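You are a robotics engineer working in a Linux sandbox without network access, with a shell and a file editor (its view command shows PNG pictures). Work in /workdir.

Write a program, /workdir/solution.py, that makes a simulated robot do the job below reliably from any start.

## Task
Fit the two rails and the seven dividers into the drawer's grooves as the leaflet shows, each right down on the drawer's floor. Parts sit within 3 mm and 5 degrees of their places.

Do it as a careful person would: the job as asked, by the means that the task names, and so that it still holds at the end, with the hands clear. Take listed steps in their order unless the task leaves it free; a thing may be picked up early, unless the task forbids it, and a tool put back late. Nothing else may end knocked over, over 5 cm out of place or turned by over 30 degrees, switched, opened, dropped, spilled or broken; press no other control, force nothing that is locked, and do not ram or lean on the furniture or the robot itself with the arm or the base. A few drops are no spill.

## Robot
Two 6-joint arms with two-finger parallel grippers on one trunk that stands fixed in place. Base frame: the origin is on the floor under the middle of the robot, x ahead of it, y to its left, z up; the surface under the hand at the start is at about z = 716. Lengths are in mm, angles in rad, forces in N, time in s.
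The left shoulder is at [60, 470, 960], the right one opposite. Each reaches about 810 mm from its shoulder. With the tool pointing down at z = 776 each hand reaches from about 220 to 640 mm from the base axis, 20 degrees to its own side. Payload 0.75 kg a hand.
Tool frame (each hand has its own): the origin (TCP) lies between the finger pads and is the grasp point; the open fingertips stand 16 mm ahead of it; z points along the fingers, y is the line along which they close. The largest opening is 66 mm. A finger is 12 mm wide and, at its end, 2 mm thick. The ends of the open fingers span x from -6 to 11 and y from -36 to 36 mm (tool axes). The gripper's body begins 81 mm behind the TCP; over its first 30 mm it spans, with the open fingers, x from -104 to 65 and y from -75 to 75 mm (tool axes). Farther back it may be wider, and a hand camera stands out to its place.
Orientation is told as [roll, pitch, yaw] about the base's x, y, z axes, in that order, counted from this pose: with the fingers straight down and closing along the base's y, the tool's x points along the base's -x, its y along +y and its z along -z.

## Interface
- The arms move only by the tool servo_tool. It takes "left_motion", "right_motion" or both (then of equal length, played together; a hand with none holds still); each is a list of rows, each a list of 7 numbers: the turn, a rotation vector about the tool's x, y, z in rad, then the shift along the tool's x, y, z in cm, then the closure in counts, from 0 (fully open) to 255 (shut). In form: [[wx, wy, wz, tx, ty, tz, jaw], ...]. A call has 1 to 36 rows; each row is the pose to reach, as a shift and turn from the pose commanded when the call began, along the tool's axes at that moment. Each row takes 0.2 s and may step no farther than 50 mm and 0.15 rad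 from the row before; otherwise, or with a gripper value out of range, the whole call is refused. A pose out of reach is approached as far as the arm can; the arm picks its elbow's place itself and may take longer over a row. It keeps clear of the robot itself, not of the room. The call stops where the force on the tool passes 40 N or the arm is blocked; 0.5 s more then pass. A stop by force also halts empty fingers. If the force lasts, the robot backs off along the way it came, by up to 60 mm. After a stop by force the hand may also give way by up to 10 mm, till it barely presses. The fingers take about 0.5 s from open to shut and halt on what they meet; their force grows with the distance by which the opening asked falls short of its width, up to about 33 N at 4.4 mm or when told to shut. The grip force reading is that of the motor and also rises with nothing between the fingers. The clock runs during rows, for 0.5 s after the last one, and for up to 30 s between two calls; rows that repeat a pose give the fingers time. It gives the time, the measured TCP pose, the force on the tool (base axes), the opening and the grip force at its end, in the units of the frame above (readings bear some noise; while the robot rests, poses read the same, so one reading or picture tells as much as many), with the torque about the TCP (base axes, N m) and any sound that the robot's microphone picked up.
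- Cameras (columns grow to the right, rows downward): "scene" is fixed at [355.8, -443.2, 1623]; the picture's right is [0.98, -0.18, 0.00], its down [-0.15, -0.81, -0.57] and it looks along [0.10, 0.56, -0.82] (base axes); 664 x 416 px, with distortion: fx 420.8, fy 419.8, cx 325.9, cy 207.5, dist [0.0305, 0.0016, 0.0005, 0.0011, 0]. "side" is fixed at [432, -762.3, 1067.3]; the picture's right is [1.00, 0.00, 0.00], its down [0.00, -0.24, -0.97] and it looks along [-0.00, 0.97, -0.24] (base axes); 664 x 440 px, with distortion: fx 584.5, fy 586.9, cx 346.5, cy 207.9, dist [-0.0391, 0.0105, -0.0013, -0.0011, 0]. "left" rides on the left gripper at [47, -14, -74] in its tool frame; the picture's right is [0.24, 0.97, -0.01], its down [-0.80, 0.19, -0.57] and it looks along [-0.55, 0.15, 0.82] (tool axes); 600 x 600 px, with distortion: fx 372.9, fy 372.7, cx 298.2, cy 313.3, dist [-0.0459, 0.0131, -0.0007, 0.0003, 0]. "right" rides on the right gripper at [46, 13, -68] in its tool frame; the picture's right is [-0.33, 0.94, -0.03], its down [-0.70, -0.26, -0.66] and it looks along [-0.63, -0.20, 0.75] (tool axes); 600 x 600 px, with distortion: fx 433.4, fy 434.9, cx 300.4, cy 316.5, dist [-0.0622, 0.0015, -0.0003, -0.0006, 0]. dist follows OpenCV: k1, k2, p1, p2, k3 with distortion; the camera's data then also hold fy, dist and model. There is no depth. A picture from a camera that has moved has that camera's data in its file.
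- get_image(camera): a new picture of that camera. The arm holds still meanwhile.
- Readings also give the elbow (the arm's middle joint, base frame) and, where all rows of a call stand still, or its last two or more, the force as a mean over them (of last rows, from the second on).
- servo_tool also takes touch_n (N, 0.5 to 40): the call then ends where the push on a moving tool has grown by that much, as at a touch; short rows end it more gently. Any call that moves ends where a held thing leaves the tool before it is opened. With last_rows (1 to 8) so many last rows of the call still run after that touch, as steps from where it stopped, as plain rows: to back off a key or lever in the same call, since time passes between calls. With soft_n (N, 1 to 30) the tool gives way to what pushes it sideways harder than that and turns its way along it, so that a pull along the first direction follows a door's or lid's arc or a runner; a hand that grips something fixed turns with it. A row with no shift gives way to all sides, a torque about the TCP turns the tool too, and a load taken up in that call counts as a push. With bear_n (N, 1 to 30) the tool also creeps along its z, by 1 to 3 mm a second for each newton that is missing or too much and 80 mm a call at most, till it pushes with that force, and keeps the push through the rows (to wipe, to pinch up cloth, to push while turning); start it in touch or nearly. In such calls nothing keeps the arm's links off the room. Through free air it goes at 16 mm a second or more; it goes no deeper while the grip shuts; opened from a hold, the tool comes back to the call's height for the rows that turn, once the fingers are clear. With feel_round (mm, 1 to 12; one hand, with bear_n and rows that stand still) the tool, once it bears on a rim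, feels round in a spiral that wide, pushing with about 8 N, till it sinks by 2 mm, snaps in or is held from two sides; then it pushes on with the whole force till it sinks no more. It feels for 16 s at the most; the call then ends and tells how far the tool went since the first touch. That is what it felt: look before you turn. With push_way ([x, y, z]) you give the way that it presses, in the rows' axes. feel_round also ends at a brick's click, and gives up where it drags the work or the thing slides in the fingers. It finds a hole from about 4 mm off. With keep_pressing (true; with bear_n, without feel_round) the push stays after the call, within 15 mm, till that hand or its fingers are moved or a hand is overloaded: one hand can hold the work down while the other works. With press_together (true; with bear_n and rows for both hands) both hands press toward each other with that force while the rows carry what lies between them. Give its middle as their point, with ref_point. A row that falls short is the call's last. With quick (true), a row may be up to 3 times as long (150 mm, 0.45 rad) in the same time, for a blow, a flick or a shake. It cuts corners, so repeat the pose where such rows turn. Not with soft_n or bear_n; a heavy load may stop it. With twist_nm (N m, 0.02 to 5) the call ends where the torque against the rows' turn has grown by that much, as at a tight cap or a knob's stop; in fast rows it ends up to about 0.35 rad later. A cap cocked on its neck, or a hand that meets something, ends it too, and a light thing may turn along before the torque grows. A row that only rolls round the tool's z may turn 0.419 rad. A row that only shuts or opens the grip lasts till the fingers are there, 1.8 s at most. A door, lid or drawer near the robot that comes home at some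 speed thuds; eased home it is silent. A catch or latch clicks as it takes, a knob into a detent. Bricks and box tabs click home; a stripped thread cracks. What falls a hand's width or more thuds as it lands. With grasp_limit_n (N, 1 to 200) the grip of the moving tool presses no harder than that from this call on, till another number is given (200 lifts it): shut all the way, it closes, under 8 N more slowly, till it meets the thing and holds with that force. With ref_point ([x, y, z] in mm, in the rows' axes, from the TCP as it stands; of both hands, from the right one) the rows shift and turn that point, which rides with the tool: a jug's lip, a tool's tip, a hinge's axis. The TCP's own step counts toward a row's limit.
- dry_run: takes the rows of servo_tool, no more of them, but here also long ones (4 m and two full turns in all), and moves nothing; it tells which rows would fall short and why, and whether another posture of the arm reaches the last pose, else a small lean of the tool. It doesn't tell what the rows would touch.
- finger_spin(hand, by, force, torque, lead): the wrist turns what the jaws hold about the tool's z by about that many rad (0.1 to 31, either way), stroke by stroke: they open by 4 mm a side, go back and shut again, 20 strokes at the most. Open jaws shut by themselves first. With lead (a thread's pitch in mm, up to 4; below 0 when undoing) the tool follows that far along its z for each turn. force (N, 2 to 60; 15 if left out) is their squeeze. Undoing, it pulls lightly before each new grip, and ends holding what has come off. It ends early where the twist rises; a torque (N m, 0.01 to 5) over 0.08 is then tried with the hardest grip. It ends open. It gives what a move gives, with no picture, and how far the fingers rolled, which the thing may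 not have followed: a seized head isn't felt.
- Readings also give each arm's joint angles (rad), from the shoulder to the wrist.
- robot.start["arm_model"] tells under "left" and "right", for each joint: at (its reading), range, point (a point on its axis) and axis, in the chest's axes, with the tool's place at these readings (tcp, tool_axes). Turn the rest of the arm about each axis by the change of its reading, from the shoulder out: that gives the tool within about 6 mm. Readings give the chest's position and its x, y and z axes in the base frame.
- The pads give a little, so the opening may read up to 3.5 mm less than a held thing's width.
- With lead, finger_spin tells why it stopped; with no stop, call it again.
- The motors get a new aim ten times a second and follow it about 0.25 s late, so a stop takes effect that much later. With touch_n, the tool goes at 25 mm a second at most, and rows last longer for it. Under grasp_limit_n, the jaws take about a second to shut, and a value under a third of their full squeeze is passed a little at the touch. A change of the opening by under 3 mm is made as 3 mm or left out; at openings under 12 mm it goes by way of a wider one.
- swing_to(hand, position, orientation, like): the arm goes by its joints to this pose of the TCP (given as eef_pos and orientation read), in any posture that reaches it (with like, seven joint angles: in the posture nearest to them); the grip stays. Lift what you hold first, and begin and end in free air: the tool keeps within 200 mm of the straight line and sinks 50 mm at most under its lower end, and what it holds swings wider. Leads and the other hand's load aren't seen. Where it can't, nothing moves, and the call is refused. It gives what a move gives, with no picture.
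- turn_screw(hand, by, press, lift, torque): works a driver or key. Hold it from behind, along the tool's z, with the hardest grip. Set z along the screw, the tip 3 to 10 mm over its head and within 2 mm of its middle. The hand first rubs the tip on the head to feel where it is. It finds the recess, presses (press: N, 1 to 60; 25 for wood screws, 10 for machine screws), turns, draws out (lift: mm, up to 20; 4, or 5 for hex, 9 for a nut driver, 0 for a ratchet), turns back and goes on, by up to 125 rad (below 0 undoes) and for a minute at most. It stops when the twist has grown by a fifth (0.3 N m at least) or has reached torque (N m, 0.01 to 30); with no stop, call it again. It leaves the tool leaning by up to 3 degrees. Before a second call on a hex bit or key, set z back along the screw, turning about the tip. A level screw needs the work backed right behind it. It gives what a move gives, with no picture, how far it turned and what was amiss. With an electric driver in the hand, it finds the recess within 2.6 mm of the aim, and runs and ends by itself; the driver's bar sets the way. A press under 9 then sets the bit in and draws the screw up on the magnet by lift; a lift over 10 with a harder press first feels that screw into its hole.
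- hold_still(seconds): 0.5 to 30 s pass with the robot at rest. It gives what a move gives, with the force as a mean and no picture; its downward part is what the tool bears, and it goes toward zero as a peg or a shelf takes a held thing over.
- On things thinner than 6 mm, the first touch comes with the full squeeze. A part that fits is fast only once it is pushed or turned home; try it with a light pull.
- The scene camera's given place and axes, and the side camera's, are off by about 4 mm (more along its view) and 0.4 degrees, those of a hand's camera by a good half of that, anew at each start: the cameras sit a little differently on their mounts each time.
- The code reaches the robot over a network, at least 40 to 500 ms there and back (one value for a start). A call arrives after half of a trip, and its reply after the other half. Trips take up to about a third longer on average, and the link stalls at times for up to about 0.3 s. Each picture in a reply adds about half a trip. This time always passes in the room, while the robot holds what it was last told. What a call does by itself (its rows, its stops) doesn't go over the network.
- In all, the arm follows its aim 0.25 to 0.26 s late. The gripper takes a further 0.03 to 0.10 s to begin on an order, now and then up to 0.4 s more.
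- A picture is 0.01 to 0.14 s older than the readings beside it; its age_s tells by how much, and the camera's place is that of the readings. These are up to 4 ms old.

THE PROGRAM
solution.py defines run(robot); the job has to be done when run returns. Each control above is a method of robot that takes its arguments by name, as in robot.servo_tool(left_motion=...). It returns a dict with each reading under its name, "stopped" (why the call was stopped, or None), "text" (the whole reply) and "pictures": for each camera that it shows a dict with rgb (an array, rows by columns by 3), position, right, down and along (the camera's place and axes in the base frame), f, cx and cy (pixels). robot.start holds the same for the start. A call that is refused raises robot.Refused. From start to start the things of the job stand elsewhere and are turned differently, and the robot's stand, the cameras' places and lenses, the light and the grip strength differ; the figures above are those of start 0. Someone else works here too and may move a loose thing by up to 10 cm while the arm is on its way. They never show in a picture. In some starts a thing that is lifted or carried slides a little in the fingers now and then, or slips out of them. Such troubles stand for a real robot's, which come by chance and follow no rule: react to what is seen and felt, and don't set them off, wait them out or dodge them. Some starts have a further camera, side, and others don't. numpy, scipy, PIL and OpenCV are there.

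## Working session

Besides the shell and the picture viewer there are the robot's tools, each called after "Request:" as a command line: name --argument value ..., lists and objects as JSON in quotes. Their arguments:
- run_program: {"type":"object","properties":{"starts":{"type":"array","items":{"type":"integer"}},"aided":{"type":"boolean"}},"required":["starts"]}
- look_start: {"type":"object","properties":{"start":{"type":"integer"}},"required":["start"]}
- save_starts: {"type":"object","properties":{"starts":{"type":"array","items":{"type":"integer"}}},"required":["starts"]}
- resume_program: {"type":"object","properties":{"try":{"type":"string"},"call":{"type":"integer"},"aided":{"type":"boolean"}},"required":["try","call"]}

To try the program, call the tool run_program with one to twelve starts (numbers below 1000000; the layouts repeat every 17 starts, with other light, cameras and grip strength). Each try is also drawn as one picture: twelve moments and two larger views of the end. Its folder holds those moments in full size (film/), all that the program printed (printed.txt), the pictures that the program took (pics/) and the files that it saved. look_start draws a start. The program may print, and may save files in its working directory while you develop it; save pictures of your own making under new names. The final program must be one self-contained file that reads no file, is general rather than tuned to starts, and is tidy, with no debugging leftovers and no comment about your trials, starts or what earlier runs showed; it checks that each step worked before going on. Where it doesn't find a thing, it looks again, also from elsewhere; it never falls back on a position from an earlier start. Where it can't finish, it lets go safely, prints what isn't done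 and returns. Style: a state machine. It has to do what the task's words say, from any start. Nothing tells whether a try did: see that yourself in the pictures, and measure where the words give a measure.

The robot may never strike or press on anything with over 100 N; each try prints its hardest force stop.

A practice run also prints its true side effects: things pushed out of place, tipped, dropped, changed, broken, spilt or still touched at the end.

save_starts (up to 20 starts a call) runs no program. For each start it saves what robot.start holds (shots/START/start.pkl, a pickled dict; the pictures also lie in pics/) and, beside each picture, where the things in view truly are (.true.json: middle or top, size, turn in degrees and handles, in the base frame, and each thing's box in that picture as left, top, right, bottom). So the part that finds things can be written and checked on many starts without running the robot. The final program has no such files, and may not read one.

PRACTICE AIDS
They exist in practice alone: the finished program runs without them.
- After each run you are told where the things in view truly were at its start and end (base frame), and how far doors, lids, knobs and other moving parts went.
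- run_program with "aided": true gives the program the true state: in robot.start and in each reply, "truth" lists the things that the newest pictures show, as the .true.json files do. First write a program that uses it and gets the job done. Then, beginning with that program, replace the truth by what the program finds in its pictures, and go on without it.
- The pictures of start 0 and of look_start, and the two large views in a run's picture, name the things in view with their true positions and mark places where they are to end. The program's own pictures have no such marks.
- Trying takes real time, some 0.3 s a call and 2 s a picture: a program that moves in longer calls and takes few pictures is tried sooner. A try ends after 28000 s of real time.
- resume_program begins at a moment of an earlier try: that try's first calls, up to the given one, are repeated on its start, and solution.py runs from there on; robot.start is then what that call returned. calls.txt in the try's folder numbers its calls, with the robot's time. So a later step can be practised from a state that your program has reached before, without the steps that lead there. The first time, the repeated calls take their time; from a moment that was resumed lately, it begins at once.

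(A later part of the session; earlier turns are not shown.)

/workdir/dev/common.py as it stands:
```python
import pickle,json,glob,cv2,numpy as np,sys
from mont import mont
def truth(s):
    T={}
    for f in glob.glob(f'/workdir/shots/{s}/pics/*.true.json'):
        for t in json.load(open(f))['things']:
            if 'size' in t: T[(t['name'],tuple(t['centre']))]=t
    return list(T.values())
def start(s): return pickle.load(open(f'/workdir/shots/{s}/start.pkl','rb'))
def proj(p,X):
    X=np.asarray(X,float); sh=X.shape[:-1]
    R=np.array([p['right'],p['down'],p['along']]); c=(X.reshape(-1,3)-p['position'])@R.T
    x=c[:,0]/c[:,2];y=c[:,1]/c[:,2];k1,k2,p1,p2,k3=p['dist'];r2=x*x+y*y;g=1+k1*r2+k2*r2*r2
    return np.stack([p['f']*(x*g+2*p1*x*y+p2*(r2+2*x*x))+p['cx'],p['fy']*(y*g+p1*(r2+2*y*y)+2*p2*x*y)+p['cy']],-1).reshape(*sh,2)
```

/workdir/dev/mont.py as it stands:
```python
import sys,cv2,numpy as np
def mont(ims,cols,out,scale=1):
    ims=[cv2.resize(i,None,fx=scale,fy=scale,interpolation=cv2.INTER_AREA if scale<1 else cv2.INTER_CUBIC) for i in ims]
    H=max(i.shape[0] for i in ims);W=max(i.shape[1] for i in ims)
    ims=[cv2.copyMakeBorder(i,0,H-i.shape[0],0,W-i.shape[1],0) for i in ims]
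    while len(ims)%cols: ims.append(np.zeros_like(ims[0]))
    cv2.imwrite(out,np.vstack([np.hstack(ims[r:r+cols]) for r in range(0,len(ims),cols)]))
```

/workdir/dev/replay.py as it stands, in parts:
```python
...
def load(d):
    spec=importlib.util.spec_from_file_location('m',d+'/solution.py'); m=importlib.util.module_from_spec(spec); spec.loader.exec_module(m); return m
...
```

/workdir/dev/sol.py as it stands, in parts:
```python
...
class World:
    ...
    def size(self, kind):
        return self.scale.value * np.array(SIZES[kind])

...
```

View /workdir/runs/027_start437/film.png

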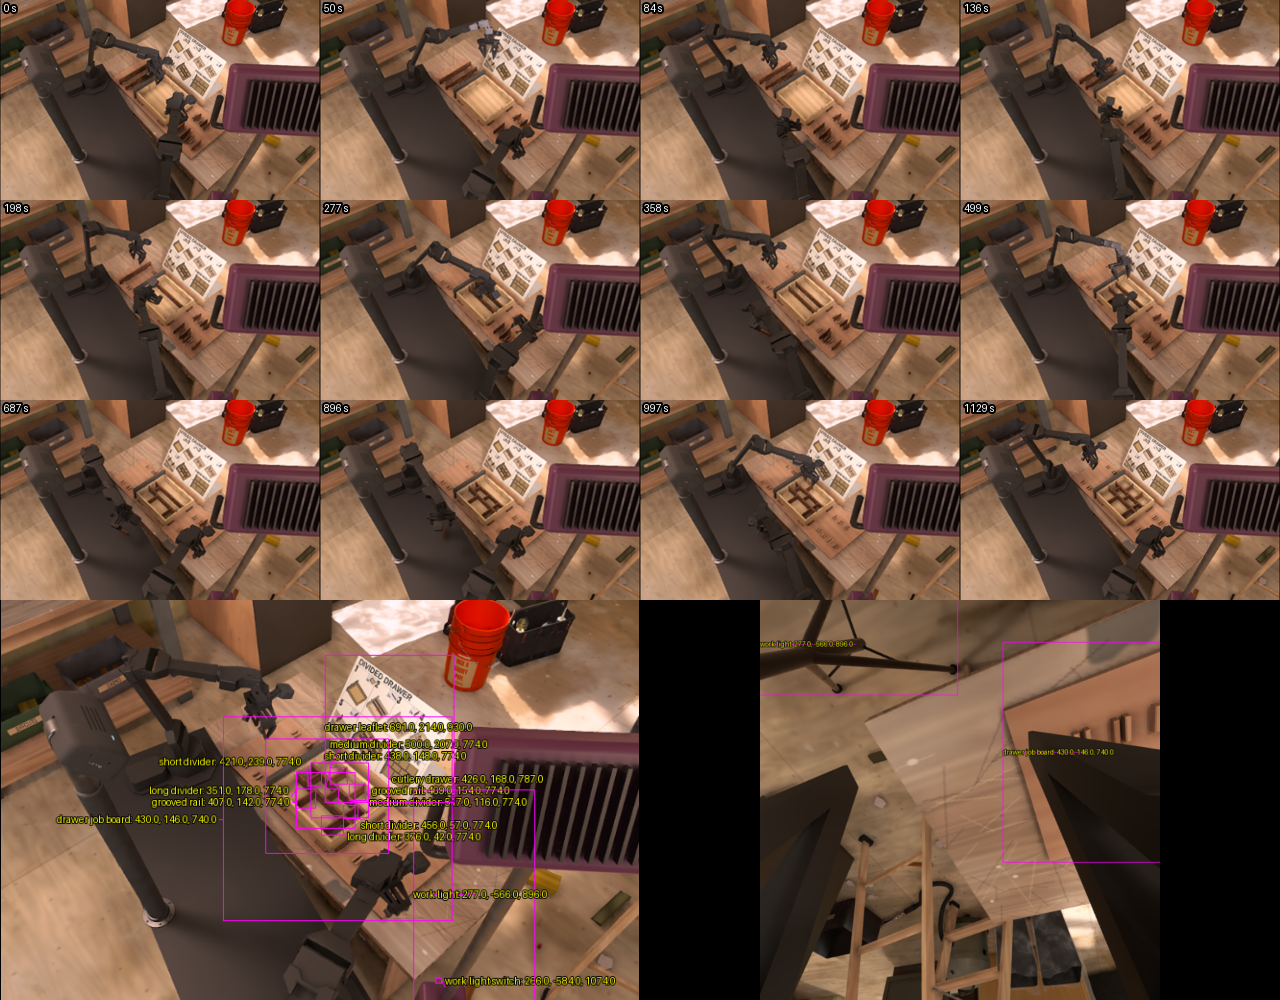

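```bash
cd /workdir && ./py - <<'E'
from common import *
ims=[]
for run,leaf,yaw,dr in (('027_start437',(691,214,930),10,(430,146,790)),('026_start436',(713,229,925),12,(447,171,790))):
    d='runs/'+run; a=np.radians(yaw); ex=np.array([np.cos(a),np.sin(a),0]); ey=np.array([-np.sin(a),np.cos(a),0]); up=ex*np.cos(.94)+np.array([0,0,np.sin(.94)])
    def best(c,u,v,files,size):
        Q=np.array([c+su*u+sv*v for su,sv in((-1,1),(1,1),(1,-1),(-1,-1))]); out=(0,)
        G=np.array([c+su*u+sv*v for su in np.linspace(-1,1,7) for sv in np.linspace(-1,1,7)])
        for f in files:
            p=json.load(open(f[:-3]+'json')); p['position']=np.array(p['position']); p.setdefault('f',p.get('fx'))
            if ((Q-p['position'])@np.array(p['along'])).min()<50: continue
            uv=proj(p,Q); g=proj(p,G); ins=((g>0)&(g<(600,420))).all(1).mean(); sc=cv2.contourArea(uv.astype(np.float32))*ins**6
            if sc>out[0]: out=(sc,f,uv)
        H=cv2.getPerspectiveTransform(out[2].astype(np.float32),np.float32([(0,0),(size[0],0),size,(0,size[1])])); print(out[1])
        return cv2.warpPerspective(cv2.imread(out[1]),H,size,flags=cv2.INTER_CUBIC)
    files=sorted(glob.glob(d+'/pics/*.png'),key=lambda f:int(f.split('/')[-1].split('_')[0]))
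    ims.append(np.hstack([best(np.array(leaf,float),-ey*240,up*175,files,(680,480)),best(np.array(dr,float),-ey*200,ex*160,files[-2:],(600,480))]))
cv2.imwrite('view/a.png',np.vstack(ims))
E
```

```text
runs/027_start437/pics/085_right.png
runs/027_start437/pics/538_right.png
runs/026_start436/pics/218_right.png
runs/026_start436/pics/615_left.png
```

View /workdir/view/a.png

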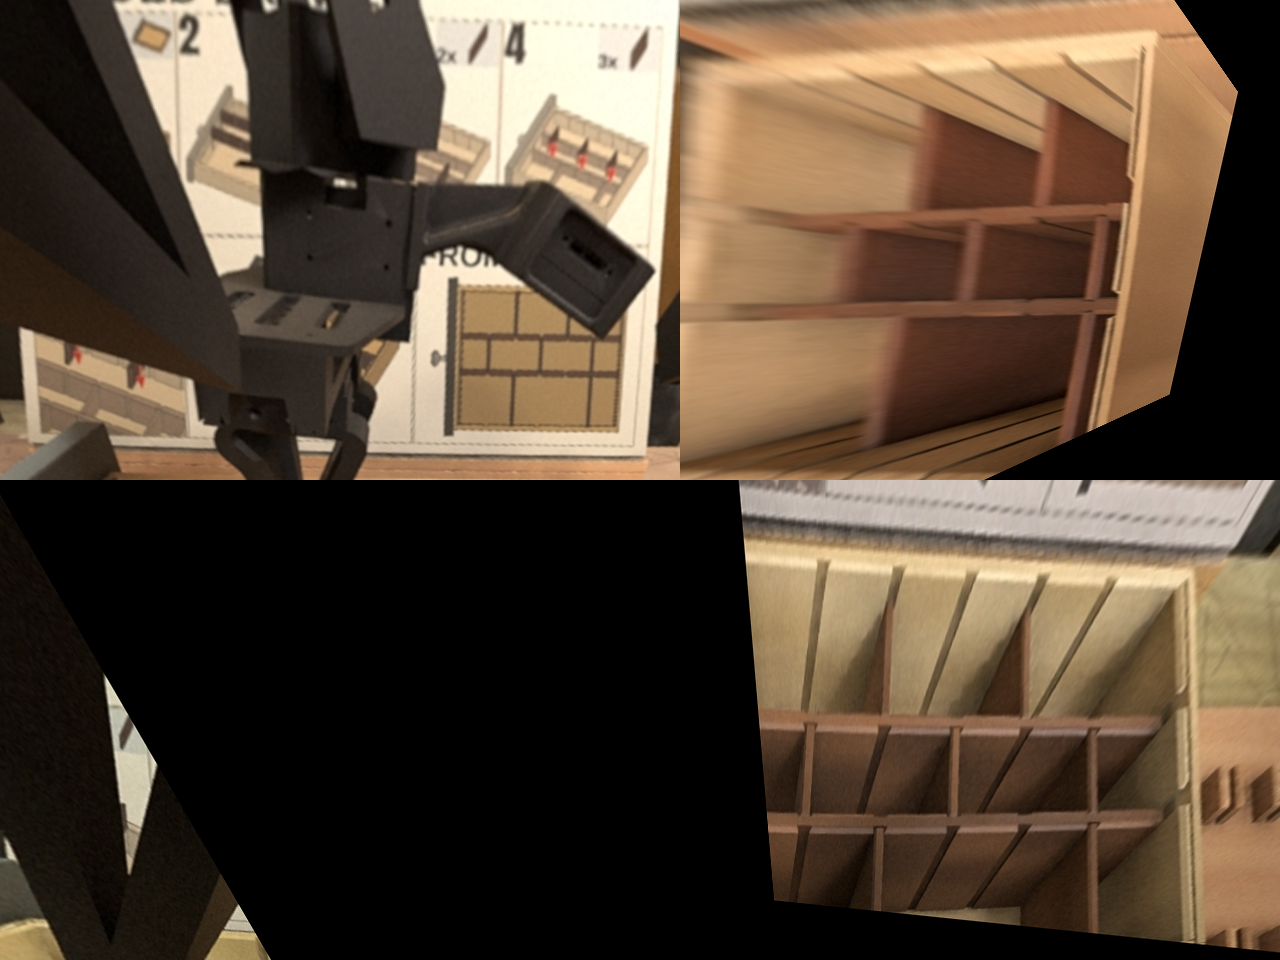

